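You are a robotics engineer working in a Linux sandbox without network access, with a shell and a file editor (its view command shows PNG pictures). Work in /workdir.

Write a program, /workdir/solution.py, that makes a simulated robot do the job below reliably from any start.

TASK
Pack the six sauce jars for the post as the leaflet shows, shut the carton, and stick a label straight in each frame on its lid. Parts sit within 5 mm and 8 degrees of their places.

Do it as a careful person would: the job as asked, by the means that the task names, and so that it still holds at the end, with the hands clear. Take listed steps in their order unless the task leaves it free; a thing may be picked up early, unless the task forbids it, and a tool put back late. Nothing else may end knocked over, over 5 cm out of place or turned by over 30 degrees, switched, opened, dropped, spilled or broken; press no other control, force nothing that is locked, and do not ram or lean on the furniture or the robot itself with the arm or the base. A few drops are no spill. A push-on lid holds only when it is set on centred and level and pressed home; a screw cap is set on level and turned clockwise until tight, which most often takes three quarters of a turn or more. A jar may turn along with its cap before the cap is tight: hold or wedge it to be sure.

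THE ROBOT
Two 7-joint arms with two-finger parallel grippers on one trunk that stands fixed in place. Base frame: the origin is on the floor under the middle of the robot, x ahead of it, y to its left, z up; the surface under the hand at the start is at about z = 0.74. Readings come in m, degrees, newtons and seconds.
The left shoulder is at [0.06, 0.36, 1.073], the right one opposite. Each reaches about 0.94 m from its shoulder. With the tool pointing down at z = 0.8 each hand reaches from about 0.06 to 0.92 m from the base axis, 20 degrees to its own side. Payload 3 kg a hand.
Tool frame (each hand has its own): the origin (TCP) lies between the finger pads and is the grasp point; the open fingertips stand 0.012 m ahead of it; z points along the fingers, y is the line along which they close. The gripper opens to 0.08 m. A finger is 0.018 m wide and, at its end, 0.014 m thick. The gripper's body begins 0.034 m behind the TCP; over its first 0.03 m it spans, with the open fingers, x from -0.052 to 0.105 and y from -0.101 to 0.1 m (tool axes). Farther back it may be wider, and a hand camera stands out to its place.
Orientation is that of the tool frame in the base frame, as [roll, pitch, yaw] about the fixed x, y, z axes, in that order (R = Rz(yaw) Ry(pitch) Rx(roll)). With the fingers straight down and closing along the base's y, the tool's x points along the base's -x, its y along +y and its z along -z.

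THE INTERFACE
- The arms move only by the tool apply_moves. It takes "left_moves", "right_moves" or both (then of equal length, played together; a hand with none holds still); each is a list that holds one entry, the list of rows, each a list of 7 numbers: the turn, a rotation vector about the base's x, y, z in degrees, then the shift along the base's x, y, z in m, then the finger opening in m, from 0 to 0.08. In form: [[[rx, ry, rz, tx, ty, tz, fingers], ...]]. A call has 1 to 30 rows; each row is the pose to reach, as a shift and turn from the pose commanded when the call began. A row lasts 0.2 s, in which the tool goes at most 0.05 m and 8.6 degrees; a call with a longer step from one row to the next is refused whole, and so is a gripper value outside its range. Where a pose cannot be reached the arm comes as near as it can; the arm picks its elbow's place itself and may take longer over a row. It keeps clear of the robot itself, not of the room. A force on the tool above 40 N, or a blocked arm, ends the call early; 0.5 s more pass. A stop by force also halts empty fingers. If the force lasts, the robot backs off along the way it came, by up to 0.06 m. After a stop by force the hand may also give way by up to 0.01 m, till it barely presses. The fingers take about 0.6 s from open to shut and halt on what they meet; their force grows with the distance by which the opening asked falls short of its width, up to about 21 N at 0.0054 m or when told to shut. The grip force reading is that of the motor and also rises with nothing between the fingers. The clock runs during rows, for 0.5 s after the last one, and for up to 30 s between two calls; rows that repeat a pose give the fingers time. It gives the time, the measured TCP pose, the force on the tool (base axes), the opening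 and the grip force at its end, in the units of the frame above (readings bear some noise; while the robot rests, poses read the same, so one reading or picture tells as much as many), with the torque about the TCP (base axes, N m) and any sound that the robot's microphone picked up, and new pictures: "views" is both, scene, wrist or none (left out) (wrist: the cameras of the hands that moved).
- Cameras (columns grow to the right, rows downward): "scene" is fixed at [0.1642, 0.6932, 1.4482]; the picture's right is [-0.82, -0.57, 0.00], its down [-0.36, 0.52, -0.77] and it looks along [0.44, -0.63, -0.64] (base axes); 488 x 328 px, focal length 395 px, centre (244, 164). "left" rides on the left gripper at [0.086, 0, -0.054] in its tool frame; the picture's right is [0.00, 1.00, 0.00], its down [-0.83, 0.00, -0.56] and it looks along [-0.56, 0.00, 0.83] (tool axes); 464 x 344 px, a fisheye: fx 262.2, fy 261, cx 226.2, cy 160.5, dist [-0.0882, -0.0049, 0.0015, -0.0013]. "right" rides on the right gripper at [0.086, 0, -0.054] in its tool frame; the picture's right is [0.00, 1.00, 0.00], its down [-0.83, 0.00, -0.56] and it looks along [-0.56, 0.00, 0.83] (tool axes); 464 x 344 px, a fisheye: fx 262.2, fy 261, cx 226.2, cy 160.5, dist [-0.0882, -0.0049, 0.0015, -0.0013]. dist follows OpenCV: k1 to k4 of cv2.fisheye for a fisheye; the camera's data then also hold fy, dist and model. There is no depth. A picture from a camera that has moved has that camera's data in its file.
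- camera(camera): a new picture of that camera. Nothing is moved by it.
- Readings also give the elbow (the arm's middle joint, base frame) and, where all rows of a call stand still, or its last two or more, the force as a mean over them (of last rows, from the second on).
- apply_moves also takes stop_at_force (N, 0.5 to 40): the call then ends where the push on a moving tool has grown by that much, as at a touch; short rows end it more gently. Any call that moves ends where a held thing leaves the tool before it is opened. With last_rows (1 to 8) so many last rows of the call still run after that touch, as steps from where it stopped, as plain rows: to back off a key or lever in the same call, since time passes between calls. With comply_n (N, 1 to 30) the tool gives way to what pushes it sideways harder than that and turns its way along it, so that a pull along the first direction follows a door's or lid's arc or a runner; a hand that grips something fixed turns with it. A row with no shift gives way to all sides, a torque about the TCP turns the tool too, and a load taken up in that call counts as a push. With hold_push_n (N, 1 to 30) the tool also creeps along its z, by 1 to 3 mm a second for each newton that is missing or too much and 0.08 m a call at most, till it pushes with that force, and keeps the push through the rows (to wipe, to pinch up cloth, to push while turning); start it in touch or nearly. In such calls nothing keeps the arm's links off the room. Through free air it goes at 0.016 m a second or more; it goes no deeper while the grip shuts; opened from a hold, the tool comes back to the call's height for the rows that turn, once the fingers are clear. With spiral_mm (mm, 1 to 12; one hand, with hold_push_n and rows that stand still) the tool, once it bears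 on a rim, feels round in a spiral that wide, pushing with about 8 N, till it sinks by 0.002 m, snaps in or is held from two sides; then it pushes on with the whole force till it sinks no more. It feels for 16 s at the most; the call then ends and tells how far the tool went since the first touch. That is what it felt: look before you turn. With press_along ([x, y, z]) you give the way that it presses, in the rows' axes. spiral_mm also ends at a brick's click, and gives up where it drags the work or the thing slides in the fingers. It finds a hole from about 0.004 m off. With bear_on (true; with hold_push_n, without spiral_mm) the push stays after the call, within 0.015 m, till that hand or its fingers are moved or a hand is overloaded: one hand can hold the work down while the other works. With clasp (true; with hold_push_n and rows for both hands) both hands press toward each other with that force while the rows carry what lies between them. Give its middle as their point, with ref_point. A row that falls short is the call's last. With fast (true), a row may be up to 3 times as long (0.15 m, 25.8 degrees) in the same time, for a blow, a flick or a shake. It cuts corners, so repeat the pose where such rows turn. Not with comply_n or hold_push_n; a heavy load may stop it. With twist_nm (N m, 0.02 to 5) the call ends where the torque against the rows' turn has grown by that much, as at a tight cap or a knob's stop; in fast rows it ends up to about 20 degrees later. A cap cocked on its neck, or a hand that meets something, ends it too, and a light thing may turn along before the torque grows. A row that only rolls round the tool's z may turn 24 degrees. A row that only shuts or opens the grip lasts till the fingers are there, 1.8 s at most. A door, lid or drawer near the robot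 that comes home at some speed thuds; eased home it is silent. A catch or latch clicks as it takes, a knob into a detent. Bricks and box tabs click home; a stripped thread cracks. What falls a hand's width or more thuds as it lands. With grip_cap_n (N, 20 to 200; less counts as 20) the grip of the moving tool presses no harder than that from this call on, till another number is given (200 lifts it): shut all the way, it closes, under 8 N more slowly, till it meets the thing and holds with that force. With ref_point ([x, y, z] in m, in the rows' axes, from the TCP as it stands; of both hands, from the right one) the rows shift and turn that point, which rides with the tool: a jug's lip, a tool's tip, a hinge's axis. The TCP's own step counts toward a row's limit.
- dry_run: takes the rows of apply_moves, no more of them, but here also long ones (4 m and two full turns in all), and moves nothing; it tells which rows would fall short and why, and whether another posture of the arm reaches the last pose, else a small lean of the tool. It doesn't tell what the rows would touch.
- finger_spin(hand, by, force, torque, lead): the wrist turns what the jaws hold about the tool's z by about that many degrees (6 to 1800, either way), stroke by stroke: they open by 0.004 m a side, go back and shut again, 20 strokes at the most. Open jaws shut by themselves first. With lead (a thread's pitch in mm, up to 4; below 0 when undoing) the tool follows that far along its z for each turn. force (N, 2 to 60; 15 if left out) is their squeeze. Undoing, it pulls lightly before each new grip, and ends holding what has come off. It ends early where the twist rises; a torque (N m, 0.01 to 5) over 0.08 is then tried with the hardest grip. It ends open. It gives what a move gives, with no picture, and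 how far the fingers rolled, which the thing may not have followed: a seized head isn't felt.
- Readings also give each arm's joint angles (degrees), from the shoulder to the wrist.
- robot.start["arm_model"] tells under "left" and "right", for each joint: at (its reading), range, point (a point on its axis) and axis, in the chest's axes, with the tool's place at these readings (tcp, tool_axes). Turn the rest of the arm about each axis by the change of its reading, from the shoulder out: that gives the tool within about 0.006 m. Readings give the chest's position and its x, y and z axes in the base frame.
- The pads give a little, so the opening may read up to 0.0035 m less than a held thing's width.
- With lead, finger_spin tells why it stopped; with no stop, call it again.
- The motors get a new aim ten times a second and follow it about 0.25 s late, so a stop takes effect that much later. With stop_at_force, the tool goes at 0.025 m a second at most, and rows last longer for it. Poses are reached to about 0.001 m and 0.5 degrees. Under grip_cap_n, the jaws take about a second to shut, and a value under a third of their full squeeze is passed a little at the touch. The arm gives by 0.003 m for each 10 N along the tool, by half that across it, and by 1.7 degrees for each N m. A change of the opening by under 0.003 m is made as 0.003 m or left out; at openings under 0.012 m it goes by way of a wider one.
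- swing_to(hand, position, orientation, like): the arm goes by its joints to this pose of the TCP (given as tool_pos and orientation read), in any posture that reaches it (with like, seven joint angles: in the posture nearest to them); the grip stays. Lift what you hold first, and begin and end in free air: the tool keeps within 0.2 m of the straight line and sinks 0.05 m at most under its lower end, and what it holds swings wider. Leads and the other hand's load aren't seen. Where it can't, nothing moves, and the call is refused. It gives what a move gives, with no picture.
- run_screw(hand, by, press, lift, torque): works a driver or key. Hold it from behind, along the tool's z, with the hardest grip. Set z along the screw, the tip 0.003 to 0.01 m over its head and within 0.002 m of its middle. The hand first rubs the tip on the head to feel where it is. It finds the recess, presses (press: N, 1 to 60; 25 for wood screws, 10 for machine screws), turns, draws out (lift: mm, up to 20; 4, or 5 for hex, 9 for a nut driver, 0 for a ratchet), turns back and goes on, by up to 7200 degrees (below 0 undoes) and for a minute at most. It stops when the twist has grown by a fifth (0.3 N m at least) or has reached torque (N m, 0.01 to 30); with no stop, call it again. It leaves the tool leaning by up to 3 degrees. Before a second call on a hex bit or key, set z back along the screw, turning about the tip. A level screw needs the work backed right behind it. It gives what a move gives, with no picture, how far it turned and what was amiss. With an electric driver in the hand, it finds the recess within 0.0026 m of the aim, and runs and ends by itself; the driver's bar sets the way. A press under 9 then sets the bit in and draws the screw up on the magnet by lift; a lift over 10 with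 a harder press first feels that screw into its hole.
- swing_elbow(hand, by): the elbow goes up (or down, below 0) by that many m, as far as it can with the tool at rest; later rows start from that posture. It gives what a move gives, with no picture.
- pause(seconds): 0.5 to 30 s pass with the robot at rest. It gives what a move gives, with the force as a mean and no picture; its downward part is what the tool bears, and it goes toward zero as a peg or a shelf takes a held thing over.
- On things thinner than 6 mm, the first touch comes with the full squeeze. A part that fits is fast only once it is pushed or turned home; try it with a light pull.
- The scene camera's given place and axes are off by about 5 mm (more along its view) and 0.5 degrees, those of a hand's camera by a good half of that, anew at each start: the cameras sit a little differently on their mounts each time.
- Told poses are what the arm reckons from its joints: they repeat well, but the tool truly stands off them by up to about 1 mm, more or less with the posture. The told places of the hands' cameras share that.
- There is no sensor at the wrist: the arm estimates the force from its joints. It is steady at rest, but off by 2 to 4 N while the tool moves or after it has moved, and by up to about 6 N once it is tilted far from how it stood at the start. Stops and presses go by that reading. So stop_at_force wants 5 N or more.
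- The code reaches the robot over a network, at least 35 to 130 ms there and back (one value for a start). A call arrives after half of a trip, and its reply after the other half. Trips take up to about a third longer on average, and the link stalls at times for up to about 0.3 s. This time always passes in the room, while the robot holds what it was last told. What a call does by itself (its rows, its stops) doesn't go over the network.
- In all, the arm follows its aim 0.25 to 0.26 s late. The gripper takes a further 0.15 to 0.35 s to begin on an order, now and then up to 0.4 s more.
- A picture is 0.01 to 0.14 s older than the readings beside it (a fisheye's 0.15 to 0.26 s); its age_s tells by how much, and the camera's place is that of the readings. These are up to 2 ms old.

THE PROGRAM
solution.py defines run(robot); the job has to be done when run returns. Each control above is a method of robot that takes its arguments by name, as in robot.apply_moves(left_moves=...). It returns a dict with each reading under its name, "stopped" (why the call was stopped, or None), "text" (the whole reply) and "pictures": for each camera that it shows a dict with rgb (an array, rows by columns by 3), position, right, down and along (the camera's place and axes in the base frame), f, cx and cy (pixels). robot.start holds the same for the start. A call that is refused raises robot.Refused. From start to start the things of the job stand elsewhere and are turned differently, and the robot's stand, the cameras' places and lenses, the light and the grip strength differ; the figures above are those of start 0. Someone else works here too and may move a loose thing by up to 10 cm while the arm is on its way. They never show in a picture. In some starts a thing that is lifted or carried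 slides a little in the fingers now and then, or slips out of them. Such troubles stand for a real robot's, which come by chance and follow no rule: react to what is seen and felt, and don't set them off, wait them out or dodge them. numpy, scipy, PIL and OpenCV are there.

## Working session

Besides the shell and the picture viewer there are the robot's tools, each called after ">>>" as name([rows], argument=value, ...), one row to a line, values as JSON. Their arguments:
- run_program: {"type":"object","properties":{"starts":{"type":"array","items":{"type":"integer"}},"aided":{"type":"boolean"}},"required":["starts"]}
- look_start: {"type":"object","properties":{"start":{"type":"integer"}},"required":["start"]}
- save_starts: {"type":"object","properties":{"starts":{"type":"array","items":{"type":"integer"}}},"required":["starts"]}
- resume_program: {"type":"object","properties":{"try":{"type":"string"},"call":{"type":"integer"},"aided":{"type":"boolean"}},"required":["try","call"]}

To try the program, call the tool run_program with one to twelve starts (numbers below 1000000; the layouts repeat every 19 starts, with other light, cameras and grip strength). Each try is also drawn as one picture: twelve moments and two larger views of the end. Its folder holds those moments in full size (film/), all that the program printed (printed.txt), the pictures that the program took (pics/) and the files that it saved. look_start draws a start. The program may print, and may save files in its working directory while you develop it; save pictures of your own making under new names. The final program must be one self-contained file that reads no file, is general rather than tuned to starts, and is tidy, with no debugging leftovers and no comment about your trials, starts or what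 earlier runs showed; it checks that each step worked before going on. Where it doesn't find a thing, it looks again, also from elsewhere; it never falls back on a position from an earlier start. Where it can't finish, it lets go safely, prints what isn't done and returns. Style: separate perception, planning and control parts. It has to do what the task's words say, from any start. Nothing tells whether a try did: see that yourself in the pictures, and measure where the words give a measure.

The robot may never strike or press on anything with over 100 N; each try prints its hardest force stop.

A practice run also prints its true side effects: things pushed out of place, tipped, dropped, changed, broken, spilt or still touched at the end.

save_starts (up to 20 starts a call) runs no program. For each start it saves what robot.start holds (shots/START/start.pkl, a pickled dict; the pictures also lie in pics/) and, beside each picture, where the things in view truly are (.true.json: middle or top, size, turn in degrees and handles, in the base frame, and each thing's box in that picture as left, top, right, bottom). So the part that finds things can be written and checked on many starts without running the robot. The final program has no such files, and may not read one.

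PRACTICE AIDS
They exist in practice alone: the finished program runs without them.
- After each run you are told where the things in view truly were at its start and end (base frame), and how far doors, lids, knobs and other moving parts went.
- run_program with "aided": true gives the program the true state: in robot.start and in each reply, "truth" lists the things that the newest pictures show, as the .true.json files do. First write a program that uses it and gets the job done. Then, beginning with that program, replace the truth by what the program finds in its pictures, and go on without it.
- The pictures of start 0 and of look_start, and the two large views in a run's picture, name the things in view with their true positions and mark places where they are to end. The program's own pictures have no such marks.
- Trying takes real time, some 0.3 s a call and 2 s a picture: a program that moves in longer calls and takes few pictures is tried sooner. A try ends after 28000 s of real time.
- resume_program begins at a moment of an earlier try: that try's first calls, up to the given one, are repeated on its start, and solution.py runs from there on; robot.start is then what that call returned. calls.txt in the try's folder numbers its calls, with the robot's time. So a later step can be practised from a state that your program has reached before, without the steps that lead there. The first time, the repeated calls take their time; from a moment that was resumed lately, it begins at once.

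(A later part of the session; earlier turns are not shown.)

```bash
cd /workdir && cat dev/p5_job.py
```

```text
# ---------------------------------------------------------------------------
# Control 2: both arms, getting about the bench and looking at it
# ---------------------------------------------------------------------------

TRIES = 6
LOOK_HEIGHT = BENCH + 0.125


class Hands:
    """One arm is busy at a time. The other one rests, or watches it with its camera."""

    def __init__(self, robot, bench):
        self.arms, self.bench = {side: Arm(robot, side) for side in SIDES}, bench
        self.busy, self.idle = self.arms.values()
        self.watching = False

    @property
    def loaded(self):
        """The arm that holds something, or None."""
        return next((arm for arm in self.arms.values() if arm.load is not None), None)

    def travel(self, arm, goal, opening=WIDE_OPEN):
        """Go by a clear way; empty fingers take the given opening."""
        other = self.arms[OTHER_SIDE[arm.side]]
        if other.rests and crowds_other_arm(arm.side, goal):
            other.move(raised(rest_pose(other.side), 0.36))
        if arm.rests:
            arm.move(rest_pose(arm.side))
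        opening = opening if arm.load is None else None
        obstacles = Obstacles(self.bench.besides(arm.load))
        route = plan_route(arm.side, arm.aim, goal, arm.columns(opening), obstacles)
        arm.move(*route, pace=CRUISE if arm.load is None else CARRY, opening=opening)

    def use(self, side):
        """The arm on this side, once the other one is out of its way."""
        if side != self.busy.side:
            self.busy, self.idle = self.idle, self.busy
        self.watching = False
        if not self.idle.rests:
            self.travel(self.idle, rest_pose(self.idle.side))
            self.idle.unwind()
        return self.busy

    def set_down(self, pose, tool):
        """Let the held thing go at a pose, which it has with the tool at the given one, and rise."""
        arm = self.use(self.loaded.side)
        thing = arm.load
        self.travel(arm, raised(tool, 0.05))
        arm.move(raised(tool, 0.015), raised(tool, -0.001), pace=SLOW, guard=7)
        arm.let_go(min(arm.opening + 0.018, WIDE_OPEN))
        thing.pose = pose
        arm.move(raised(arm.aim, 0.07), pace=RISE)

    def put_back(self):
        self.set_down(self.loaded.source, self.loaded.taken_at)

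    def back_off(self, arm):
        """Rise clear with what is still held, or with open fingers."""
        for _ in range(2):
            with contextlib.suppress(Setback):
                if arm.load is not None and not arm.holds():
                    self.bench.note_fall(arm.load, arm.source)
                    arm.unload()
                if arm.load is None and arm.opening < 0.05:
                    arm.set_fingers(arm.opening + 0.014)
                arm.move(raised(arm.pose, max(LOOK_HEIGHT - arm.pose[2, 3], 0.01)), pace=SLOW)
                return

    @contextlib.contextmanager
    def recovering(self):
        """A setback ends the block, and leaves the hands ready for another try."""
        try:
            yield
        except Setback as setback:
            print(f"Setback: {setback}.")
            for arm in self.busy, self.idle:
                self.back_off(arm)
                arm.unwind()

    def withdraw(self):
        """Put back whatever is still held, and take both hands clear."""
        for _ in range(TRIES):
            with self.recovering():
                if self.loaded:
                    self.put_back()
                self.use(self.busy.side)
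                self.use(self.idle.side)
                return

    def views(self):
        return [self.busy.look()] + ([self.idle.watch(self.busy)] if self.watching else [])

    def view_of(self, place, distance, swing):
        """A list with one picture of a place, or with none if the busy arm cannot get there."""
        arm = self.use(self.busy.side)
        pose = plan_viewpoint(arm.side, place, distance, swing, Obstacles(self.bench.besides(arm.load)))
        if pose is None:
            return []
        self.travel(arm, pose)
        return [arm.look()]

    def sweep(self):
        """Pictures of the whole bench, as far as empty hands can take them."""
        views = []
        for side in (side for side in SIDES if self.arms[side].load is None):
            arm = self.use(side)
            for pose in sweep_poses(side):
                self.travel(arm, pose)
                views.append(arm.look())
        return views

    def post_watcher(self):
        """Bring the idle hand's camera to where it sees the busy hand's load over the parcel."""
        hand = hand_as_thing(self.busy.pose, self.busy.opening)
        pose = plan_watch(self.idle.side, hand, self.busy.load, self.bench.parcel, self.bench.things)
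        if pose is not None:
            self.watching = True
            with contextlib.suppress(Setback):      # a view from short of that pose will do
                self.travel(self.idle, pose)

    def take_stock(self):
        """Find all things of the job, with closer looks at doubtful ones."""
        views = self.sweep()
        for _ in range(3):
            doubtful = self.bench.take_stock(views)
            if not doubtful:
                break
            for thing in doubtful[:3]:
                self.use(min(SIDES, key=lambda side: abs(np.linalg.norm(thing.place - SHOULDERS[side]) - 0.55)))
                views += self.view_of(thing.place, 0.28, 0)

    def calibrate(self, side):
        """Learn how a hand's camera sits, from pictures of the foam pad taken from three sides."""
        pad, mount = self.bench.one(PAD), self.arms[side].mount
        for _ in range(TRIES):
            with self.recovering():
                self.use(side)
                views = [view for swing in (-70, 0, 70) for view in self.view_of(pad.place, 0.22, swing)]
                before = pad.pose, mount.pose
                fit([pad], views, others=self.bench.things, reaches=WIDE_FIT, mounts=[mount])
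                if pad.support > 0.85:
                    return
                pad.pose, mount.pose = before
                self.locate(pad)
        raise Unfinished(f"the {side} camera could not be calibrated")

    def locate(self, thing):
        """Find a thing from where the busy arm is, else from elsewhere. Returns the picture if the first one did."""
        bench, view, views = self.bench, self.busy.look(), []
        if bench.confirm(thing, [view]) or bench.search(thing, [view], 0.15):
            return view
        for swing in (0, -60, 60):
            fresh = self.view_of(thing.place, 0.30, swing)
            if fresh and (bench.confirm(thing, fresh) or bench.search(thing, fresh, 0.22)):
                return None
            views += fresh
        if bench.search(thing, self.sweep(), 1.0) or bench.search(thing, views, 0.22, askew=True):
            return None
        raise Unfinished(f"the {thing.shape.name} cannot be found")

    def locate_parcel(self):
        """Find the parcel under the held thing; returns the pictures that show it."""
        parcel, views = self.bench.parcel, self.views()
        if self.bench.confirm(parcel, views) or self.bench.search(parcel, views, 0.15):
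            return views
        self.use(self.idle.side)
        self.locate(parcel)
        raise Setback(f"the {parcel.shape.name} was hidden or has been moved")


# ---------------------------------------------------------------------------
# Control 3: bringing parts to their seats
# ---------------------------------------------------------------------------

class Packer:
    def __init__(self, hands):
        self.hands, self.bench = hands, hands.bench
        self.chosen, self.failed = None, []     # the latest transfer, and those that went wrong for this seat

    def plan(self, part, goal):
        return plan_transfer(part, goal, self.bench.besides(part), self.hands.busy.side, self.failed)

    def next_part(self, shape, goal):
        """The loose part that lies in or on the parcel, else the nearest one that a hand can bring to the goal."""
        def distance(part):
            return flat_distance(part.pose, self.bench.parcel.pose)

        parts = sorted(self.bench.loose(shape), key=distance)
        return next((part for part in parts if distance(part) < 0.11 or self.plan(part, goal)), parts[0])

    def approach(self, part, goal):
        """Bring a hand over a part, for a grasp that also suits its goal; returns the grasp and a picture."""
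        view = plan = layout = None
        for attempt in range(TRIES):
            if attempt < 2 or self.bench.differs_from(layout):
                plan, layout = self.plan(part, goal), self.bench.layout()
            if plan is None:
                break
            self.chosen = plan
            arm, tool = self.hands.use(plan.side), part.pose @ turn(Z, plan.turn) @ plan.grasp
            above = raised(tool, max(LOOK_HEIGHT - tool[2, 3], 0.06))
            if view is not None and flat_distance(arm.pose, above) < 0.02 and (arm.pose[:3, 0] @ above[:3, 0]) > 0.8:
                part.pose = part.pose @ turn(Z, plan.turn)
                arm.move(above, pace=CARRY)
                if not arm.move(raised(tool, 0.032), pace=SLOW, guard=10):
                    raise Setback(f"the hand met something near the {part.shape.name}")
                return plan.grasp, view
            self.hands.travel(arm, above, opening_for(plan.grasp, HANDLING[part.shape].approach))
            view = self.hands.locate(part)
            for moved in self.bench.review([view], part.place) if view else []:
                with contextlib.suppress(Unfinished):
                    self.hands.locate(moved)
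        raise Setback(f"the {part.shape.name} is not where the hand can take it")

    def pick(self, part, goal):
        """Take a part and lift it a little."""
        tool_in_part, view = self.approach(part, goal)
        arm, way = self.hands.busy, HANDLING[part.shape]
        before, close = part.pose, arm.look()
        proof = [close, view] if part.lies else [close]     # a fallen part shows few edges from close by
        if not self.bench.confirm(part, proof) or flat_distance(before, part.pose) > 4 * MM:
            raise Setback(f"the {part.shape.name} is no longer under the hand")
        self.bench.confirm(part, [close, view])
        tool = part.pose @ tool_in_part
        if not arm.move(raised(tool, 0.030), tool, pace=SLOW, guard=7):
            raise Setback(f"the fingers met something at the {part.shape.name}")
        arm.shut(way.squeeze)
        if not arm.take(part, inverse(tool_in_part), way.width):
            raise Setback(f"the fingers did not get hold of the {part.shape.name}")
        arm.move(raised(arm.aim, 0.02), pace=SLOW)

    def best_turn(self, goal):
        """The turn that the held part best has at a goal."""
        arm = self.hands.busy
        way = HANDLING[arm.load.shape]
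        obstacles = Obstacles(self.bench.besides(arm.load))
        cost, angle = best_turn(arm.side, goal, inverse(arm.grip), way.turns, way.release, obstacles)
        if not np.isfinite(cost):
            raise Setback(f"the hand cannot bring the {arm.load.shape.name} to its place")
        return turn(Z, angle)

    def fetch(self, part, goal):
        """Take a part in a grasp that suits its goal. A fallen or distant one is first set on a free spot."""
        for _ in range(2):
            if self.plan(part, goal):
                break
            spot = plan_stopover(part, goal, self.bench.besides(part), self.bench.spots, self.hands.busy.side)
            if spot is None:
                raise Unfinished(f"no hand can bring the {part.shape.name} to its place")
            self.pick(part, spot)
            spot = spot @ self.best_turn(spot)
            self.hands.set_down(spot, spot @ inverse(self.hands.busy.grip))
        self.pick(part, goal)

    def carry(self, seat, watched):
        """Bring the held part high over its seat; returns its turn there."""
        arm = self.hands.use(self.hands.loaded.side)
        turned = self.best_turn(raised(seat.pose, HANDLING[arm.load.shape].drop))
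        tops = [apply(thing.pose, thing.shape.hull)[:, 2].max() for thing in self.bench.packed]
        over = raised(seat.pose @ turned, max([*tops, BENCH + 0.064]) + 0.016 - seat.pose[2, 3])
        self.hands.travel(arm, over @ inverse(arm.grip))
        if watched:
            self.hands.post_watcher()
        return turned

    def aim(self, seat, watched):
        """Bring the held part right over the mouth of its seat, by pictures that show both; returns its turn."""
        turned, arm = self.carry(seat, watched), self.hands.busy
        part, way = arm.load, HANDLING[arm.load.shape]
        for attempt in range(8):
            views = self.hands.locate_parcel()
            if not self.bench.fit_held(part, seat.base, views, arm.pose, arm.pinch):
                raise Setback(f"the {part.shape.name} cannot be seen over its place")
            arm.grip = inverse(arm.pose) @ part.pose
            over = raised(seat.pose @ turned, way.mouth + 0.006)
            aside, high, lean = misfit(part.shape, part.pose, over)
            if aside < way.play * (1 + attempt / 4) and high < 4 * MM and lean < 2:
                return turned
            tool = over @ inverse(arm.grip)
            if aside > 15 * MM:
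                turned = self.carry(seat, watched)
            elif not arm.move(raised(tool, max(high, 0) / 2), tool, pace=SLOW, guard=7):
                break
        raise Setback(f"the {part.shape.name} cannot be lined up with its place")

    def insert(self, seat, watched):
        """Lower the held part till it is home, let go and rise."""
        turned, arm = self.aim(seat, watched), self.hands.busy
        part, way = arm.load, HANDLING[arm.load.shape]
        path = [seat.pose @ step @ turned @ inverse(arm.grip) for step in way_in(part.shape)]
        arm.move(*path, pace=CREEP, guard=way.push)
        if 2.5 * MM < arm.pose[2, 3] - path[-1][2, 3] < way.snug:
            arm.move(path[-1], pace=CREEP, guard=2 * way.push)
        short = arm.pose[2, 3] - path[-1][2, 3]
        if short > 5 * MM:
            arm.move(raised(arm.pose, way.mouth + 0.012 - short), pace=SLOW)
            raise Setback(f"the {part.shape.name} does not go in")
        arm.let_go(way.release)
        arm.move(raised(arm.aim, 0.06), pace=RISE)

    def sits(self, part, seat):
        """Whether a part that left the fingers sits in its seat; in doubt, it is looked at from the sides too."""
        turned = turn(Z, 180 * (part.pose[:3, 0] @ seat.pose[:3, 0] < 0))
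        views = self.hands.views()
        for swing in (None, -50, 50):
            if swing is not None:
                views += self.hands.view_of(seat.pose[:3, 3] + 0.04 * Z, 0.22, swing)
            part.pose = seat.pose @ turned
            seen = self.bench.fit_seated(part, seat.base, views)
            aside, high, lean = misfit(part.shape, part.pose, seat.pose @ turned)
            if seen and aside < 4 * MM and high < 4 * MM and lean < 6:
                part.pose = upright(*part.place[:2], seat.pose[2, 3], yaw_of(part.pose))
                return True
        return False

    def pack_one(self, shape, seats):
        """Put a part in the first of the free seats; returns the seat in which it is then seen."""
        hands, self.failed = self.hands, []
        for attempt in range(2 * TRIES):
            if attempt > 1 and self.chosen:
                self.failed.append(self.chosen)
            with hands.recovering():
                if hands.loaded and attempt % 3 == 2:
                    hands.put_back()
                if not hands.loaded:
                    goal = raised(seats[0].pose, HANDLING[shape].drop)
                    part = self.next_part(shape, goal)
                    self.fetch(part, goal)
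                self.insert(seats[0], HANDLING[shape].watched or attempt > 0)
            with hands.recovering():
                if not hands.loaded:
                    for seat in [seat for seat in seats if flat_distance(seat.pose, part.pose) < 0.05]:
                        if self.sits(part, seat):
                            self.bench.mark_packed(part)
                            return seat
                    hands.locate(part)
        raise Unfinished(f"the {shape.name} could not be put in its place")

    def pack(self, shape, seats):
        while seats:
            filled = self.pack_one(shape, seats)
            seats = [seat for seat in seats if seat is not filled]


# ---------------------------------------------------------------------------
# Control 4: sticking labels
# ---------------------------------------------------------------------------

PINCHED_LABEL = 0.0002, 0.002       # the range of the opening's reading while a label is held


class Labeller:
    def __init__(self, hands):
        self.hands, self.bench = hands, hands.bench

    def approach(self, label, frame):
        """Bring a hand over the label's tab; returns the moves that it is to make."""
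        others = [thing for thing in self.bench.things if thing.shape not in (FEEDER, ADDRESS, FRAGILE)]
        for _ in range(TRIES):
            moves = plan_label(label, frame.pose, others)
            if moves is None:
                raise Unfinished(f"no hand can reach the {label.shape.name}")
            arm, before = self.hands.use(moves.side), label.pose
            self.hands.travel(arm, label.pose @ moves.under_tab(0, moves.JAW, 14, 50), moves.JAW * MM)
            if self.hands.locate(label) and flat_distance(before, label.pose) < 6 * MM:
                return moves
        raise Setback(f"the {label.shape.name} does not stay in one place")

    def pinch_tab(self, label, moves):
        """Bend the tab up with the lower finger and shut the fingers on it; returns whether they hold it."""
        arm, bend = self.hands.busy, moves.slope - 10

        def under(*how):
            return label.pose @ moves.under_tab(*how)

        way_under = [under(0, moves.JAW, back, up) for back, up in ((14, 45), (14, 0), (2, 0))]
        if not arm.move(*way_under, pace=SLOW, guard=7):
            return False
        arm.move(*(under(angle, moves.JAW) for angle in np.arange(10, bend + 1, 5)), pace=(0.003, 2))
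        for gap in np.linspace(moves.JAW, 0, 8)[1:]:
            arm.set_fingers(gap * MM, under(moves.slope - 10 * gap / moves.JAW, gap))
        arm.set_fingers(0.0)
        return arm.take(label, moves.grip, PINCHED_LABEL)

    def peel(self, label, frame):
        """Take a label off the feeder; returns the moves for laying it."""
        moves = self.approach(label, frame)
        arm, start = self.hands.busy, label.pose
        if not self.pinch_tab(label, moves):
            arm.set_fingers(max(arm.asked, 0.014))
            arm.move(shift(*(-0.025 * start[:3, 1])) @ arm.aim, pace=SLOW)
            raise Setback(f"the fingers did not get hold of the {label.shape.name}")
        arm.move(*(start @ moves.peeled(angle) for angle in np.arange(10, moves.slope + 1, 5)),
                 start @ moves.peeled(moves.slope, 30), pace=PEEL)
        return moves.for_laying()

    def aim(self, frame, moves):
        """Bring the held label over its frame; returns the change of the tool's poses that makes up for any slide."""
        arm = self.hands.use(self.hands.loaded.side)
        label, before = arm.load, frame.pose
        self.hands.travel(arm, frame.pose @ moves.hanging())
        self.hands.post_watcher()
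        views = self.hands.locate_parcel()
        if flat_distance(before, frame.pose) > 15 * MM:
            raise Setback("the parcel has been moved")
        self.bench.fit_held(label, frame.base, views, arm.pose, arm.pinch, (0, -4, -8, 4, 8))
        arm.grip = inverse(arm.pose) @ label.pose
        return arm.pinch @ inverse(arm.grip)

    def lay(self, frame, moves):
        """Set the label's far end down and roll the rest onto the lid, up to the tab."""
        slide, arm = self.aim(frame, moves), self.hands.busy
        arm.move(frame.pose @ moves.peeled(moves.slope, 16) @ slide, pace=CARRY)
        arm.move(*(frame.pose @ moves.peeled(angle) @ slide for angle in np.arange(moves.slope, 14, -7)), pace=PEEL)
        arm.move(frame.pose @ moves.laid(slide) @ slide, pace=(0.001, 1), guard=7)

    def let_go(self, frame, moves):
        """The tab sticks to the lower finger. The upper one holds the label down while that one pulls free."""
        arm = self.hands.busy
        label, pressed = arm.load, inverse(frame.pose) @ arm.pose
        rocked = frame.pose @ moves.rocked(pressed, arm.grip)
        arm.unload()
        arm.move(arm.aim)
        for gap in (8, moves.PARTED):
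            arm.set_fingers(gap * MM, frame.pose @ moves.parted(pressed, gap))
        arm.move(rocked, raised(rocked, -6 * MM), pace=CREEP, guard=7)
        arm.move(raised(arm.aim, -1.5 * MM), pace=CREEP)
        for _ in range(5):
            arm.set_fingers(arm.asked + 4 * MM, arm.aim @ moves.opened_by(4))
        arm.move(raised(arm.pose, 0.09), pace=RISE)
        arm.set_fingers(0.0)
        if arm.take(label, arm.pinch, PINCHED_LABEL):
            raise Setback(f"the {label.shape.name} stuck to the fingers")

    def press_on(self, label, frame, moves):
        """Press each third of a laid label down with the fingertips; returns whether it is then seen in its frame.

        They skim from the far end to the tab, which may still stand up and is thereby folded over.
        """
        hands, arm = self.hands, self.hands.arms[moves.side]
        if arm is not hands.busy:
            hands.travel(hands.use(moves.side), frame.pose @ moves.dab(0, 90), 0.0)
        hands.locate_parcel()
        arm.move(*(frame.pose @ moves.dab(1, height) for height in (45, 10)), pace=CARRY, opening=0.0)
        for third in (1, 0, -1):
            arm.move(frame.pose @ moves.dab(third, 4), pace=SLOW, guard=10)
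            arm.move(frame.pose @ moves.dab(third, -6), pace=CREEP, guard=10)
            arm.move(frame.pose @ moves.dab(third, 4), pace=CREEP)
        arm.move(frame.pose @ moves.dab(-1, 30), frame.pose @ moves.dab(0, 60), pace=RISE)
        views = hands.locate_parcel()
        label.pose = frame.pose
        seen = self.bench.confirm(label, views)
        error = inverse(frame.pose) @ label.pose
        return seen and np.linalg.norm(error[:2, 3]) < 5 * MM and abs(yaw_of(error)) < 8

    def stick(self, shape, frame):
        """Returns whether the label is seen straight in its frame."""
        hands, label = self.hands, self.bench.one(shape)
        for _ in range(TRIES):
            with hands.recovering():
                if not hands.loaded:
                    moves = self.peel(label, frame)
                self.lay(frame, moves)
                self.let_go(frame, moves)
            if not hands.loaded and flat_distance(label.pose, frame.pose) < 0.04:
                break
        else:
            raise Unfinished(f"the {shape.name} could not be brought to its frame")
        straight = False
        for _ in range(2):
            with hands.recovering():
                straight = straight or self.press_on(label, frame, moves)
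        self.bench.mark_packed(label)
        return straight


# ---------------------------------------------------------------------------
# The job
# ---------------------------------------------------------------------------

def leaflet_steps(hands, flaws):
    """Does the job; yields the name of each step before it begins."""
    bench, packer, labeller = hands.bench, Packer(hands), Labeller(hands)
    yield "finding the things"
    hands.take_stock()
    for side in reversed(SIDES):
        hands.calibrate(side)
    for step, shape, offsets in (("the foam pad", PAD, [PAD_SEAT]), ("the long divider", LONG, [LONG_SEAT]),
                                 ("the short dividers", SHORT, SHORT_SEATS), ("the net sleeves", SLEEVE, CELL_SEATS)):
        yield step
        packer.pack(shape, [Seat(bench.parcel, offset) for offset in offsets])
    yield "the jars"
    packer.pack(JAR, [Seat(thing, np.eye(4)) for thing in bench.packed if thing.shape is SLEEVE])
    yield "the lid"
    packer.pack(LID, [Seat(bench.parcel, LID_SEAT)])
    for shape, offset in LABEL_FRAMES:
        yield f"the {shape.name}"
        if not labeller.stick(shape, Seat(bench.parcel, offset)):
            flaws.append(f"the {shape.name} is not seen straight in its frame")


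def run(robot):
    hands, step, flaws = Hands(robot, Bench()), None, []
    try:
        for step in leaflet_steps(hands, flaws):
            print(f"Step: {step}.")
    except (Setback, Unfinished) as trouble:
        flaws.append(f"{step} and what follows, as {trouble}")
    hands.withdraw()
    print(f"Not done: {'; '.join(flaws)}." if flaws else "The parcel is packed, shut and labelled.")
```

```bash
cd /workdir && cat dev/p4_control.py; cat dev/p3_plan.py
```

```text
# ---------------------------------------------------------------------------
# Control 1: one arm with its fingers and its camera
# ---------------------------------------------------------------------------

CRUISE, CARRY = (0.04, 8), (0.025, 6)       # paces, in m and degrees a row
RISE, SLOW, PEEL, CREEP = (0.008, 2), (0.005, 2), (0.004, 2), (0.002, 1)


class Arm:
    ROWS = 30

    def __init__(self, robot, side):
        self.robot, self.side, self.mount = robot, side, Correction(MOUNT_SPREAD)
        self._read(robot.start)
        self.easy_joints = self.joints
        self.aim, self.asked = self.pose, self.opening      # what was last commanded
        self.load = self.grip = None                        # the held thing and its pose in the tool frame
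        self.width = self.pinch = None                      # how wide it reads; its pose in the tool frame at first
        self.source = self.taken_at = None                  # its pose and the tool's when it was taken

    def _read(self, reply):
        self.pose = shift(*reply[self.side + "_tool_pos"])
        self.pose[:3, :3] = Rotation.from_euler("xyz", reply[self.side + "_orientation"], degrees=True).as_matrix()
        self.opening, self.squeeze = reply[self.side + "_opening"], reply[self.side + "_gripper_force"]
        self.joints, self.stopped = reply[self.side + "_joint angles"], reply["stopped"] or ""

    @property
    def rests(self):
        """Whether the hand is at its place of rest, or lifted above it."""
        offset = self.aim - rest_pose(self.side)
        return np.abs(offset[:2]).max() < 0.02 and offset[2, 3] > -0.02

    def _play(self, poses, openings, **options):
        """One call. Rows count from the commanded pose, which is tracked here."""
        rows = [[*Rotation.from_matrix(pose[:3, :3] @ self.aim[:3, :3].T).as_rotvec(degrees=True),
                 *(pose[:3, 3] - self.aim[:3, 3]), opening] for pose, opening in zip(poses, openings)]
        try:
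            reply = self.robot.apply_moves(**{self.side + "_moves": [np.array(rows).tolist()]}, **options)
        except self.robot.Refused as refusal:
            raise Setback(f"a move was refused ({refusal})") from refusal
        self._read(reply)
        self.asked = openings[-1]
        fell_short = "out of reach" in reply["text"]
        lag = twist_of(inverse(poses[-1]) @ self.pose)
        self.aim = self.pose if self.stopped or fell_short else nudged(poses[-1], 0.3 * lag)
        if self.load is not None:
            self.load.pose, self.load.held_look = self.pose @ self.grip, self.load.shape.squeezed(self.opening)
        if fell_short and (np.abs(lag) > spread(3, 3, 3, 1.5, 1.5, 1.5)).any():
            raise Setback("a pose was out of reach")

    def move(self, *goals, pace=CRUISE, opening=None, guard=None):
        """Go through the goals. With a guard (N), stop at a touch and return False."""
        opening = self.asked if opening is None else opening
        path, last = [], self.aim
        for goal in goals:
            if np.abs(goal - last).max() > 1e-4:
                path += steps_between(self.side, last, goal, *pace) + [goal] * (pace in (CRUISE, CARRY))
            last = goal
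        path += [last] * (1 if pace in (CRUISE, CARRY) else 2)
        while path:
            part = path[:self.ROWS]
            self._play(part, [opening] * len(part), **({"stop_at_force": guard} if guard else {}))
            done = len(part)
            if self.load is not None and not self.holds():
                raise Setback(f"the {self.load.shape.name} slipped out of the fingers")
            if "left the tool" in self.stopped:         # also said when a soft thing merely settles
                done = 1 + int(np.argmin([np.abs(pose - self.pose).max() for pose in part]))
                path[done:done + 1] = steps_between(self.side, self.aim, path[min(done, len(path) - 1)], *pace)
            elif self.stopped and guard:
                return False
            elif self.stopped:
                raise Setback("the hand met something on its way")
            path = path[done:]
        return True

    def unwind(self):
        """If the shoulder or the forearm has wound itself up towards a joint's end, swing to the place of rest."""
        if np.abs(self.joints[:5:2]).max() > 135:
            goal = rest_pose(self.side)
            angles = Rotation.from_matrix(goal[:3, :3]).as_euler("xyz", degrees=True)
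            with contextlib.suppress(self.robot.Refused):
                self._read(self.robot.swing_to(hand=self.side, position=goal[:3, 3].tolist(),
                                               orientation=angles.tolist(), like=list(self.easy_joints)))
                self.aim = self.pose

    def set_fingers(self, opening, pose=None):
        """Open or shut, and meanwhile go to a pose that lies close by."""
        goal = self.aim if pose is None else pose
        for _ in range(2):
            poses = [self.aim, goal] + [goal] * (pose is not None)
            self._play(poses, [opening] * len(poses))
            if not self.stopped:
                return

    def shut(self, opening):
        """Close the fingers, and wait till a soft thing has stopped quivering between them."""
        for _ in range(8):
            before = self.opening
            self._play([self.aim] * 2, [opening] * 2)
            if abs(self.opening - before) < 0.5 * MM and not self.stopped:
                return

    def take(self, thing, grip, width):
        """Note what the shut fingers should now hold; returns whether they do."""
        self.width = width
        if self.holds():
            self.load, self.grip, self.pinch = thing, grip, grip
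            self.source, self.taken_at = thing.pose, self.aim
        return self.load is not None

    def holds(self):
        return self.width[0] <= self.opening <= self.width[1] and self.squeeze > 0.5

    def unload(self):
        self.load.held_look, self.load = None, None

    def let_go(self, opening):
        self.unload()
        self.set_fingers(opening)

    def columns(self, opening=None):
        load = None if self.load is None else (self.load.shape, self.grip)
        return hand_columns(max(self.opening, opening or 0.0), load)

    def look(self):
        picture = self.robot.camera(camera=self.side)["pictures"][self.side]
        return View(picture, self.pose, self.opening, self.mount)

    def watch(self, worker):
        """A picture of what the other arm is doing."""
        view = self.look()
        view.stance.freedom, view.in_the_way = OTHER_ARM_SPREAD, [hand_as_thing(worker.pose, worker.opening)]
        return view


# ---------------------------------------------------------------------------
# Planning 1: reach, clearance and routes
# ---------------------------------------------------------------------------

SIDES = "left", "right"
OTHER_SIDE = dict(zip(SIDES, reversed(SIDES)))
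SHOULDERS = {"left": np.array([0.06, 0.36, 1.073]), "right": np.array([0.06, -0.36, 1.073])}
REST_PLACES = {"left": np.array([0.42, 0.50, 1.04]), "right": np.array([0.42, -0.46, 1.04])}
UPPER_ARM, FOREARM, WRIST_OFFSET = 0.3266, 0.3928, 0.088
ROLL_MIDDLE = {"left": -45.0, "right": 45.0}        # the middle of the last joint's range
CAMERA_PLACE, CAMERA_AXIS = np.array([0.086, 0, -0.054]), np.array([-0.563, 0, 0.826])
WIDE_OPEN, HANDS_APART = 0.08, 0.225
HAND_EXTRAS = np.array([(87, 0, 20, 20, -38), (50, 0, 20, 12, -55),         # camera and its stalk
                        (-41, 0, 11, 22, -38), (-13, 0, 65, 78, -108)]) * MM    # plug and wrist


def tool_pose(place, yaw=0.0, lean=(0, 0, 0)):
    """Fingers down and turned by yaw, then leant by a rotation vector."""
    return shift(*place) @ turn(lean, 1.0) @ turn(Z, yaw) @ DOWN


def flange_of(pose):
    return pose[:3, 3] - 0.207 * pose[:3, 2]


def bearing(side, place):
    way = place - SHOULDERS[side]
    return np.degrees(np.arctan2(way[1], way[0]))


def wrist_of(side, pose, forearm=None):
    """The wrist's place from the shoulder. It sits beside the tool's axis, on the side from which the forearm comes."""
    axis, flange = pose[:3, 2], flange_of(pose) - SHOULDERS[side]
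    forearm = flange if forearm is None else forearm
    return flange - WRIST_OFFSET * unit(forearm - (forearm @ axis) * axis)


def wrist_angles(side, pose):
    """With the elbow up: how far the wrist bends inward, and how far the last joint is turned from mid-range."""
    forearm = None
    for _ in range(2):
        wrist = wrist_of(side, pose, forearm)
        outward, length = unit(wrist * (1, 1, 0)), np.linalg.norm(wrist)
        crook = np.arccos(min((length ** 2 + FOREARM ** 2 - UPPER_ARM ** 2) / (2 * FOREARM * length), 1))
        slope = crook + np.radians(12) - np.arcsin(wrist[2] / length)
        bend = np.degrees(np.arctan2(-pose[2, 2], pose[:3, 2] @ outward) - slope)
        slope += np.radians(min(bend - 20, 0))      # the arm swings its elbow to keep the wrist from straightening
        forearm = outward * np.cos(slope) - Z * np.sin(slope)
    return bend, wrap(np.degrees(np.arctan2(-forearm @ pose[:3, 1], -forearm @ pose[:3, 0])) - ROLL_MIDDLE[side])


def split_pose(side, pose):
    """Place, yaw and lean of a tool pose; the yaw lies within the range of the last joint."""
    axis = np.cross(-Z, pose[:3, 2])
    lean = unit(axis) * np.degrees(np.arctan2(np.linalg.norm(axis), -pose[2, 2]))
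    rough = bearing(side, flange_of(pose)) + ROLL_MIDDLE[side] + wrist_angles(side, pose)[1]
    return np.r_[pose[:3, 3], rough + wrap(yaw_of(turn(lean, -1.0) @ pose @ DOWN) - rough), lean]


def steps_between(side, start, goal, stride, spin):
    """Even steps to the goal, none longer than stride (m) and spin (degrees)."""
    first = split_pose(side, start)
    change = split_pose(side, goal) - first
    count = max(np.linalg.norm(change[:3]) / stride, (abs(change[3]) + np.linalg.norm(change[4:])) / spin, 1)
    shares = np.linspace(0, 1, 1 + int(np.ceil(count)))[1:]
    return [tool_pose(part[:3], part[3], part[4:]) for part in first + shares[:, None] * change]


def reach_margin(side, pose):
    """How far a pose lies within the arm's reach, in m; a degree at the wrist counts as 2 to 3 mm."""
    wrist, (bend, roll) = wrist_of(side, pose), wrist_angles(side, pose)
    across = np.linalg.norm((flange_of(pose) - SHOULDERS[OTHER_SIDE[side]])[:2])
    return min(0.712 - np.linalg.norm(wrist), np.linalg.norm(wrist[:2]) - 0.207, across - 0.22,
               (148 - abs(roll)) * 2 * MM, (bend + 12) * 3 * MM)


def crowds_other_arm(side, pose):
    """Whether a pose lies so near the other arm's place of rest that this arm has to be lifted."""
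    shoulder, hand = SHOULDERS[OTHER_SIDE[side]][:2], REST_PLACES[OTHER_SIDE[side]][:2]
    arm, way = hand - shoulder, flange_of(pose)[:2] - shoulder
    return np.linalg.norm(way - np.clip(way @ arm / (arm @ arm), 0, 1) * arm) < HANDS_APART


def hand_columns(opening, load=None):
    """The hand and its load as columns that reach back along the tool: middle x y, half x y, front z."""
    columns = [(*middle[:2], *half[:2], middle[2] + half[2]) for middle, half in hand_blocks(opening)]
    columns += list(HAND_EXTRAS)
    if load is not None:
        shape, grip = load
        points = apply(grip, np.vstack([shape.hull, shape.hull * (1, 1, 0)]))
        low, high = points.min(axis=0), points.max(axis=0)
        columns.append((*(low + high)[:2] / 2, *(high - low)[:2] / 2, high[2]))
    return np.array(columns)


class Obstacles:
    """Points on the hulls of things."""

    def __init__(self, things):
        clouds = [apply(thing.pose, thing.shape.hull) for thing in things]
        self.count, self.points = len(clouds), np.vstack([np.zeros((0, 3)), *clouds])
        self.owners = np.repeat(np.arange(self.count), [len(cloud) for cloud in clouds]).astype(int)

    def gaps(self, pose, columns):
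        """The gap between the hand and each thing, 0.1 m at most."""
        near = (np.abs(self.points[:, :2] - pose[:2, 3] + 0.08 * pose[:2, 2]) < 0.22).all(axis=1)
        local = apply(inverse(pose), self.points[near])[:, None]
        sideways = (np.abs(local[..., :2] - columns[:, :2]) - columns[:, 2:4]).max(axis=-1)
        gaps = np.full(self.count + 1, 0.1)
        np.minimum.at(gaps, self.owners[near], np.maximum(sideways, local[..., 2] - columns[:, 4]).min(axis=1))
        return gaps


def height_over_bench(pose, columns):
    lowest = columns[:, [0, 1, 4]] @ pose[2, :3] - columns[:, 2:4] @ np.abs(pose[2, :2])
    return pose[2, 3] + lowest.min() - BENCH


def strain(side, poses, columns, obstacles):
    """How awkward it is to hold the hand in these poses; endless if it cannot be done."""
    if any(height_over_bench(pose, columns) < 1.5 * MM for pose in poses):
        return np.inf
    margin = min(reach_margin(side, pose) for pose in poses)
    if margin < 0:
        return np.inf
    gaps = np.min([obstacles.gaps(pose, columns) for pose in poses], axis=0)
    if gaps.min() < 1.5 * MM:
        return np.inf
    roll, leaning = wrist_angles(side, poses[0])[1] + ROLL_MIDDLE[side], 2 * (1 - poses[0][2, 2] ** 2) ** 2
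    tight = 2 * np.exp(-gaps / (4 * MM)).sum() + np.exp(-margin / (15 * MM)) + crowds_other_arm(side, poses[0])
    return tight + 0.08 * (roll / 90) ** 2 + leaning


def plan_route(side, start, goal, columns, obstacles):
    """Waypoints that rise, cross and sink, as low and direct as clearance and reach allow."""
    best, best_cost, best_gap = None, np.inf, 0.0
    detours = itertools.product(np.arange(0, 0.2, 0.015), (0, 0.06, 0.12, 0.18, -0.08))
    for rise, pull in sorted(detours, key=lambda detour: 2 * detour[0] + abs(detour[1])):
        if 2 * rise + abs(pull) >= best_cost:
            break
        height = max(start[2, 3], goal[2, 3]) + rise
        first, last = (raised(pose, height - pose[2, 3]) for pose in (start, goal))
        corners = [first, last]
        if pull:
            far = max(first[0, 3], last[0, 3]) - pull
            corners[1:1] = [shift(x=-pull if pull < 0 else min(far - pose[0, 3], 0)) @ pose for pose in corners]
        path = [first] + [pose for a, b in zip(corners, corners[1:]) for pose in steps_between(side, a, b, 0.02, 10)]
        gap = min(obstacles.gaps(pose, columns).min() for pose in path)
        margin = min(reach_margin(side, pose) for pose in path)
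        cost = 2 * rise + abs(pull) + 40 * max(14 * MM - gap, 0) + 20 * max(-margin, 0)
        if cost < best_cost:
            best, best_cost, best_gap = corners + [goal], cost, gap
    if best_gap < 1 * MM:
        raise Setback("there is no clear way for the hand")
    return best


def camera_aimed(target, distance, heading, lean):
    """The tool pose whose camera faces the heading and looks straight at the target."""
    pose = turn(Z, heading) @ turn(Y, -lean) @ DOWN
    return shift(*(target - apply(pose, CAMERA_PLACE + distance * CAMERA_AXIS))) @ pose


def plan_viewpoint(side, target, distance, swing, obstacles):
    """A pose from which to look at a place, swung round it from the arm's own side; or None."""
< truncated lines 303-307 >
...s(WIDE_OPEN), obstacles)
            options.append((cost + 0.1 * (lean / 12) ** 2 + more, pose))
    cost, pose = min(options, key=lambda option: option[0])
    return pose if np.isfinite(cost) else None


def plan_watch(side, hand, load, base, things):
    """Where the idle hand's camera sees most of a held thing and of a corner of its base; or None."""
    obstacles, options = Obstacles(things), []
    marks = [apply(thing.pose, thing.shape.points) for thing in (load, base)]
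    target = (marks[0].mean(axis=0) + marks[1].mean(axis=0)) / 2
    for heading, lean, distance in itertools.product((30, 40, 50, 60, 70), (21, 29, 37), (0.33, 0.38, 0.43)):
        heading *= 1 if side == "right" else -1
        pose = camera_aimed(target, distance, heading, lean)
        if flat_distance(pose, hand.pose) < HANDS_APART:
            continue
        eye, cost = apply(pose, CAMERA_PLACE), strain(side, [pose], hand_columns(WIDE_OPEN), obstacles)
        blockers = [hand] + [thing for thing in things if thing not in (load, base) and thing.place[2] < BENCH + MM]
        for points, weight in zip(marks, (2, 1)):
            cost += weight * np.any([thing.hides(eye, points, 0) for thing in blockers], axis=0).mean()
        options.append((cost + 2 * distance + 0.4 * np.cos(np.radians(2 * (heading - yaw_of(base.pose)))) ** 2, pose))
    cost, pose = min(options, key=lambda option: option[0], default=(np.inf, None))
    return pose if np.isfinite(cost) else None


def rest_pose(side):
    return tool_pose(REST_PLACES[side])


def sweep_poses(side):
    """Poses from which the two hand cameras together see the whole bench."""
    stops = {"left": ((0.43, 0.25, 10), (0.58, 0.10, 5), (0.72, 0.34, 0)),
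             "right": ((0.41, -0.18, 10), (0.72, -0.20, 0), (0.56, -0.30, 5))}
    return [tool_pose((x, y, 1.045), 0, lean * Y) for x, y, lean in stops[side]]


# ---------------------------------------------------------------------------
# Planning 2: how each part is taken, and where it goes
# ---------------------------------------------------------------------------

ANY_TURN, HALF_TURN = tuple(range(0, 360, 15)), (0, 180)


@dataclass
class Handling:
    """How a kind of part is handled; lengths are in m."""

    grasps: list            # tool poses in the part's frame, each with a price
    turns: tuple            # turns about its upright axis that make no difference
    approach: float         # finger openings: coming in, holding, letting go
    squeeze: float
    release: float
    width: tuple            # the range of the opening's reading while it is held
    mouth: float            # height above its seat at which it starts to enter
    push: float             # force (N) that ends the way in
    play: float             # how well it has to be aimed
    watched: bool           # whether the other hand's camera helps to aim it
    drop: float = 0.0       # it is let go so much higher, where the fingers cannot follow
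    snug: float = 0.0       # on this last stretch it may bind, and takes a firmer push


def grasp(height, along=0.0, yaw=0.0, tilt=0.0):
    return shift(along * MM, 0, height * MM) @ turn(Z, yaw) @ turn(Y, tilt) @ DOWN


def round_grasps(height, extra=0.0):
    return [(grasp(height + abs(tilt) / 15, tilt=tilt), extra + abs(tilt) / 40)
            for tilt in (0, -8, 8, -16, 16, -24, 24, -32, 32)]


def fallen_grasps(height, middle, radius):
    """For a round part that has fallen over: aslant for standing it up; square or endwise for moving it as it lies."""
    aslant = [(grasp(height, tilt=tilt), 6 + abs(tilt - 55) / 20) for tilt in (52, 62, 72)]
    aslant += [(grasp(2 * middle - 9, tilt=tilt), 6.5) for tilt in (-40, -48)]
    square = [(grasp(middle, along, tilt=90) @ turn(Z, half), 6 + along / 8)
              for along in (2, 8, 11.5) for half in HALF_TURN]
    endwise = [(grasp(middle, radius - 9, tilt=90) @ turn(Z, 90 + half), 9) for half in HALF_TURN]
    return aslant + square + endwise


def opening_for(tool_in_part, usual):
    """An endwise grasp needs the fingers wide open."""
    return WIDE_OPEN if abs(tool_in_part[2, 1]) > 0.9 else usual


def divider_grasps(offsets):
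    return [(grasp(height, sense * along), (height - 30) / 8 + along / 150)
            for along in offsets for sense in (-1, 1) for height in (30, 33, 36)]


HANDLING = {
    PAD: Handling([(grasp(14), 0), (grasp(15), 0.15), (grasp(16), 0.6)], HALF_TURN, 0.048, 0.024, 0.046,
                  (0.015, 0.040), 0.042, 7, 0.0012, True),
    LONG: Handling(divider_grasps((0, 14, 28, 50, 68)), HALF_TURN, 0.018, 0.0, 0.018,
                   (0.0012, 0.005), 0.032, 8, 0.0015, True, snug=0.020),
    SHORT: Handling(divider_grasps((17, 28, 40)), HALF_TURN, 0.018, 0.0, 0.018,
                    (0.0012, 0.005), 0.034, 8, 0.0015, True, snug=0.015),
    SLEEVE: Handling(round_grasps(45) + round_grasps(50, 2.5) + fallen_grasps(38, 24, 26.5), ANY_TURN, 0.068, 0.0,
                     0.060, (0.024, 0.050), 0.034, 7, 0.0025, False, drop=0.009),
    JAR: Handling(round_grasps(63) + fallen_grasps(48, 35, 22), ANY_TURN, 0.060, 0.030, 0.054,
                  (0.038, 0.072), 0.048, 7, 0.0015, False),
    LID: Handling([(grasp(94, yaw=yaw), 0) for yaw in (90, -90)], (0,), 0.040, 0.0, 0.040,
                  (0.007, 0.014), 0.022, 15, 0.0010, True),
}
PAD_SEAT, LONG_SEAT, LID_SEAT = shift(z=4 * MM), shift(z=14 * MM), shift(z=24 * MM)
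SHORT_SEATS = [upright(side * 31.5 * MM, 0, 14 * MM, side * 90) for side in (-1, 1)]
CELL_SEATS = [shift(x * MM, y * MM, 14 * MM) for x in (-63, 0, 63) for y in (31.5, -31.5)]
LABEL_FRAMES = (ADDRESS, shift(-55 * MM, 0, 67.2 * MM)), (FRAGILE, shift(55 * MM, 0, 67.2 * MM))


@dataclass(eq=False)
class Seat:
    """Where a part belongs, in the frame of the thing that takes it."""

    base: Thing
    offset: np.ndarray

    @property
    def pose(self):
        return self.base.pose @ self.offset


@dataclass
class Transfer:
    """An arm, a grasp, and the part's turn when it is taken."""

    side: str
    grasp: np.ndarray
    turn: float
    cost: float


def best_turn(side, pose, tool_in_part, turns, opening, obstacles):
    """The least strain of a grasp on a part at a pose, and the part's turn that gives it."""
    columns = hand_columns(opening_for(tool_in_part, opening))
    tools = [pose @ turn(Z, angle) @ tool_in_part for angle in turns]
    return min((strain(side, [tool, raised(tool, 0.03), raised(tool, 0.09)], columns, obstacles), angle)
               for tool, angle in zip(tools, turns))


def plan_transfer(thing, goal, others, busy_side, failed=()):
    """The easiest way for one hand to take a thing and set it at the goal; or None.

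    The busy hand is favoured. The arms and grasps of transfers that have failed are shunned.
    """
    way, obstacles, best = HANDLING[thing.shape], Obstacles(others), None
    for (tool_in_part, price), side in itertools.product(way.grasps, SIDES):
        price += 0.2 * (side != busy_side) + 0.4 * ((thing.place[1] > goal[1, 3] - 0.08) != (side == "left"))
        price += 0.5 * sum(old.side == side for old in failed) ** 2
        price += 0.5 * sum(old.grasp is tool_in_part for old in failed)
        if best and price >= best.cost:
            continue
        taking, angle = best_turn(side, thing.pose, tool_in_part, way.turns, way.approach, obstacles)
        if price + taking >= (best.cost if best else np.inf):
            continue
        leaving, _ = best_turn(side, goal, tool_in_part, way.turns, way.release, obstacles)
        cost = price + taking + leaving
        if cost < (best.cost if best else np.inf):
            best = Transfer(side, tool_in_part, angle, cost)
    return best


def plan_stopover(thing, goal, others, spots, busy_side):
    """Where best to set down a thing that no hand can bring to its goal at once; or None.

    A fallen thing that cannot be stood up from where it lies is first laid where there is room for that.
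    """
    def best_of(legs):
        options = []
        for stop, onward in legs:
            first = plan_transfer(thing, stop, others, busy_side)
            second = first and plan_transfer(Thing(thing.shape, stop), onward, others, first.side)
            if second:
                options.append((first.cost + second.cost, stop))
        return min(options, key=lambda option: option[0])[1] if options else None

    obstacles, footprint = Obstacles(others), np.array([[0, 0, *thing.shape.hull[:, :2].max(axis=0), 0.2]])
    rooms = sorted(((obstacles.gaps(spot, footprint).min(), spot) for spot in spots), key=lambda room: -room[0])
    stop = best_of((spot, goal) for room, spot in rooms if room > 8 * MM)
    if stop is None and thing.lies:
        stop = best_of((spot @ lying, spot) for room, spot in rooms[:3] if room > 25 * MM
                       for lying in thing.shape.fallen.guesses)
    return stop


def way_in(shape):
    """A part's poses, from its seat, on the way in.

    A divider has little play between the walls. It dips one end in, brings that against
    the wall, which nudges the carton into line, and only then lowers the other end.
    """
    if shape not in (LONG, SHORT):
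        return [shift(z=HANDLING[shape].drop - 1.5 * MM)]
    dip = np.degrees(4.5 * MM / shape.hull[:, 0].max())
    stages = (-2.5, 39, dip), (-2.5, 31.5, dip), (3, 31.5, dip), (3, 26, 0), (2, 22, 0), (2, -1.5, 0)
    return [shift(x * MM, 0, z * MM) @ turn(Y, slant) for x, z, slant in stages]


def misfit(shape, pose, wanted):
    """The largest sideways and upward miss of a part's underside, and its lean from the wanted pose."""
    offset = inverse(wanted) @ pose
    if shape.period == 0:
        points = np.zeros((1, 3))
    else:
        points = shape.hull * (1, 1, 0)
    miss = apply(offset, points) - points
    return np.linalg.norm(miss[:, :2], axis=1).max(), miss[:, 2].max(), lean_of(offset)


# ---------------------------------------------------------------------------
# Planning 3: peeling a label off by its free end, and laying it down
# ---------------------------------------------------------------------------

class LabelMoves:
    """Tool poses in a label's frame (mm). The fingers slope down towards it and close on its faces.

    The label bends at two creases; its first third, the tab, juts out from the feeder.
    A skew swings the hand sideways in the label's plane, away from what stands near.
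    """

    HALF, THIRD, BITE = 40.0, 26.7, -2.5    # the tab's end lies BITE behind the TCP
    JAW, PARTED, HOVER = 44.0, 26.0, 1.8
    LAYING_SLOPE = 70.0

    def __init__(self, side, slope, skew):
        self.side, self.slope, self.skew = side, slope, skew
        corner = 9 * abs(np.sin(np.radians(skew))) + 12 * (np.cos(np.radians(skew)) - 1)
        self.flip = turn(Z, 0 if side == "left" else 180) @ shift(z=-corner * MM) @ turn(Y, skew)
        self.along = np.array([np.cos(np.radians(slope)), -np.sin(np.radians(slope))])
        self.across = np.array([-self.along[1], self.along[0]])

    def for_laying(self):
        return LabelMoves(self.side, self.LAYING_SLOPE, self.skew)

    def tool(self, point, slope=None):
        slope = self.slope if slope is None else slope
        return shift(0, point[0] * MM, point[1] * MM) @ turn(X, 90 - slope) @ DOWN @ self.flip

    @property
    def grip(self):
        """The pose of a straight, held label in the tool frame."""
        return inverse(self.tool((self.BITE - self.HALF, 0), 0))

    def under_tab(self, bend, jaw, back=0.0, up=0.0):
        """The lower finger under the end of the tab, which is bent up by so many degrees."""
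        end = np.array([-np.cos(np.radians(bend)), np.sin(np.radians(bend))]) * self.THIRD
        end += (self.THIRD - self.HALF - back, up)
        return self.tool(end + self.BITE * self.along + jaw / 2 * self.across)

    def peeled(self, angle, up=0.0):
        """Holding the tab while the middle third rises at an angle; the far crease bends half as much."""
        angles = np.radians([angle, max(angle - (self.slope - angle) / 2, 0)])
        crease = self.THIRD * np.array([-np.cos(angles).sum(), np.sin(angles).sum()]) + (self.HALF, up)
        return self.tool(crease - (self.THIRD - self.BITE) * self.along)

    def hanging(self):
        """The held label hangs straight down over the frame's middle."""
        return self.tool((0, 2 * self.HALF + 12), 90)

    def fingertips(self, pose):
        return apply(pose @ inverse(self.flip), 12 * MM * Z) / MM

    def laid(self, slide):
        """The label is pressed down up to its tab, as far as that leaves the lower finger clear of the lid."""
        clearance = self.fingertips(self.peeled(0) @ slide)[2] - 14 * self.along[0]
        return self.peeled(np.degrees(max(self.HOVER / 2 - clearance, -4) / self.THIRD))

    def parted(self, pressed, gap):
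        """The fingers have parted from a pose in which they held the tab; the lower one has stayed at it."""
        return shift(0, *(gap / 2 * self.across + (0, 0.5)) * MM) @ pressed

    def rocked(self, pressed, grip):
        """Just beyond upright: the upper fingertip hovers over the label, and the lower one has bent the tab down."""
        overlap = np.clip(self.fingertips(inverse(grip))[1] + self.HALF, 6, 22)
        behind = np.sqrt((self.THIRD + 1) ** 2 - (overlap + 3) ** 2)
        place = self.THIRD - self.HALF - behind + self.PARTED / 2, 14 + self.HOVER
        return shift(self.fingertips(pressed)[0] * MM) @ self.tool(place, 94)

    def opened_by(self, more):
        """The step, in the tool frame, that keeps the upper finger in place while the fingers open further."""
        return inverse(self.flip) @ shift(y=-more / 2 * MM) @ self.flip

    def dab(self, third, height):
        return LabelMoves(self.side, 90, 0).tool((third * self.THIRD, 12 + height))


def plan_label(label, frame, others):
    """The moves with the least strain that bring a label from the feeder into its frame; or None."""
    obstacles, options = Obstacles(others), []
    for side, slope, skew in itertools.product(SIDES, (60, 55, 50, 45, 40), (0, -8, 8, -16, 16, -24, 24)):
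        taking = LabelMoves(side, slope, skew)
        laying = taking.for_laying()
        cost = strain(side, [label.pose @ taking.under_tab(0, taking.JAW, back) for back in (14, 0)],
                      hand_columns(taking.JAW * MM), obstacles)
        cost += strain(side, [label.pose @ taking.peeled(slope, up) for up in (0, 40)], hand_columns(0), obstacles)
        cost += strain(side, [frame @ laying.peeled(angle) for angle in (15, laying.slope)], hand_columns(0), obstacles)
        rocked = frame @ laying.rocked(laying.peeled(0), laying.grip)
        cost += strain(side, [raised(rocked, 0.008)], hand_columns(0), obstacles)
        options.append((cost + abs(slope - 60) / 12 + abs(skew) / 40, taking))
    cost, taking = min(options, key=lambda option: option[0])
    return taking if np.isfinite(cost) else None
```

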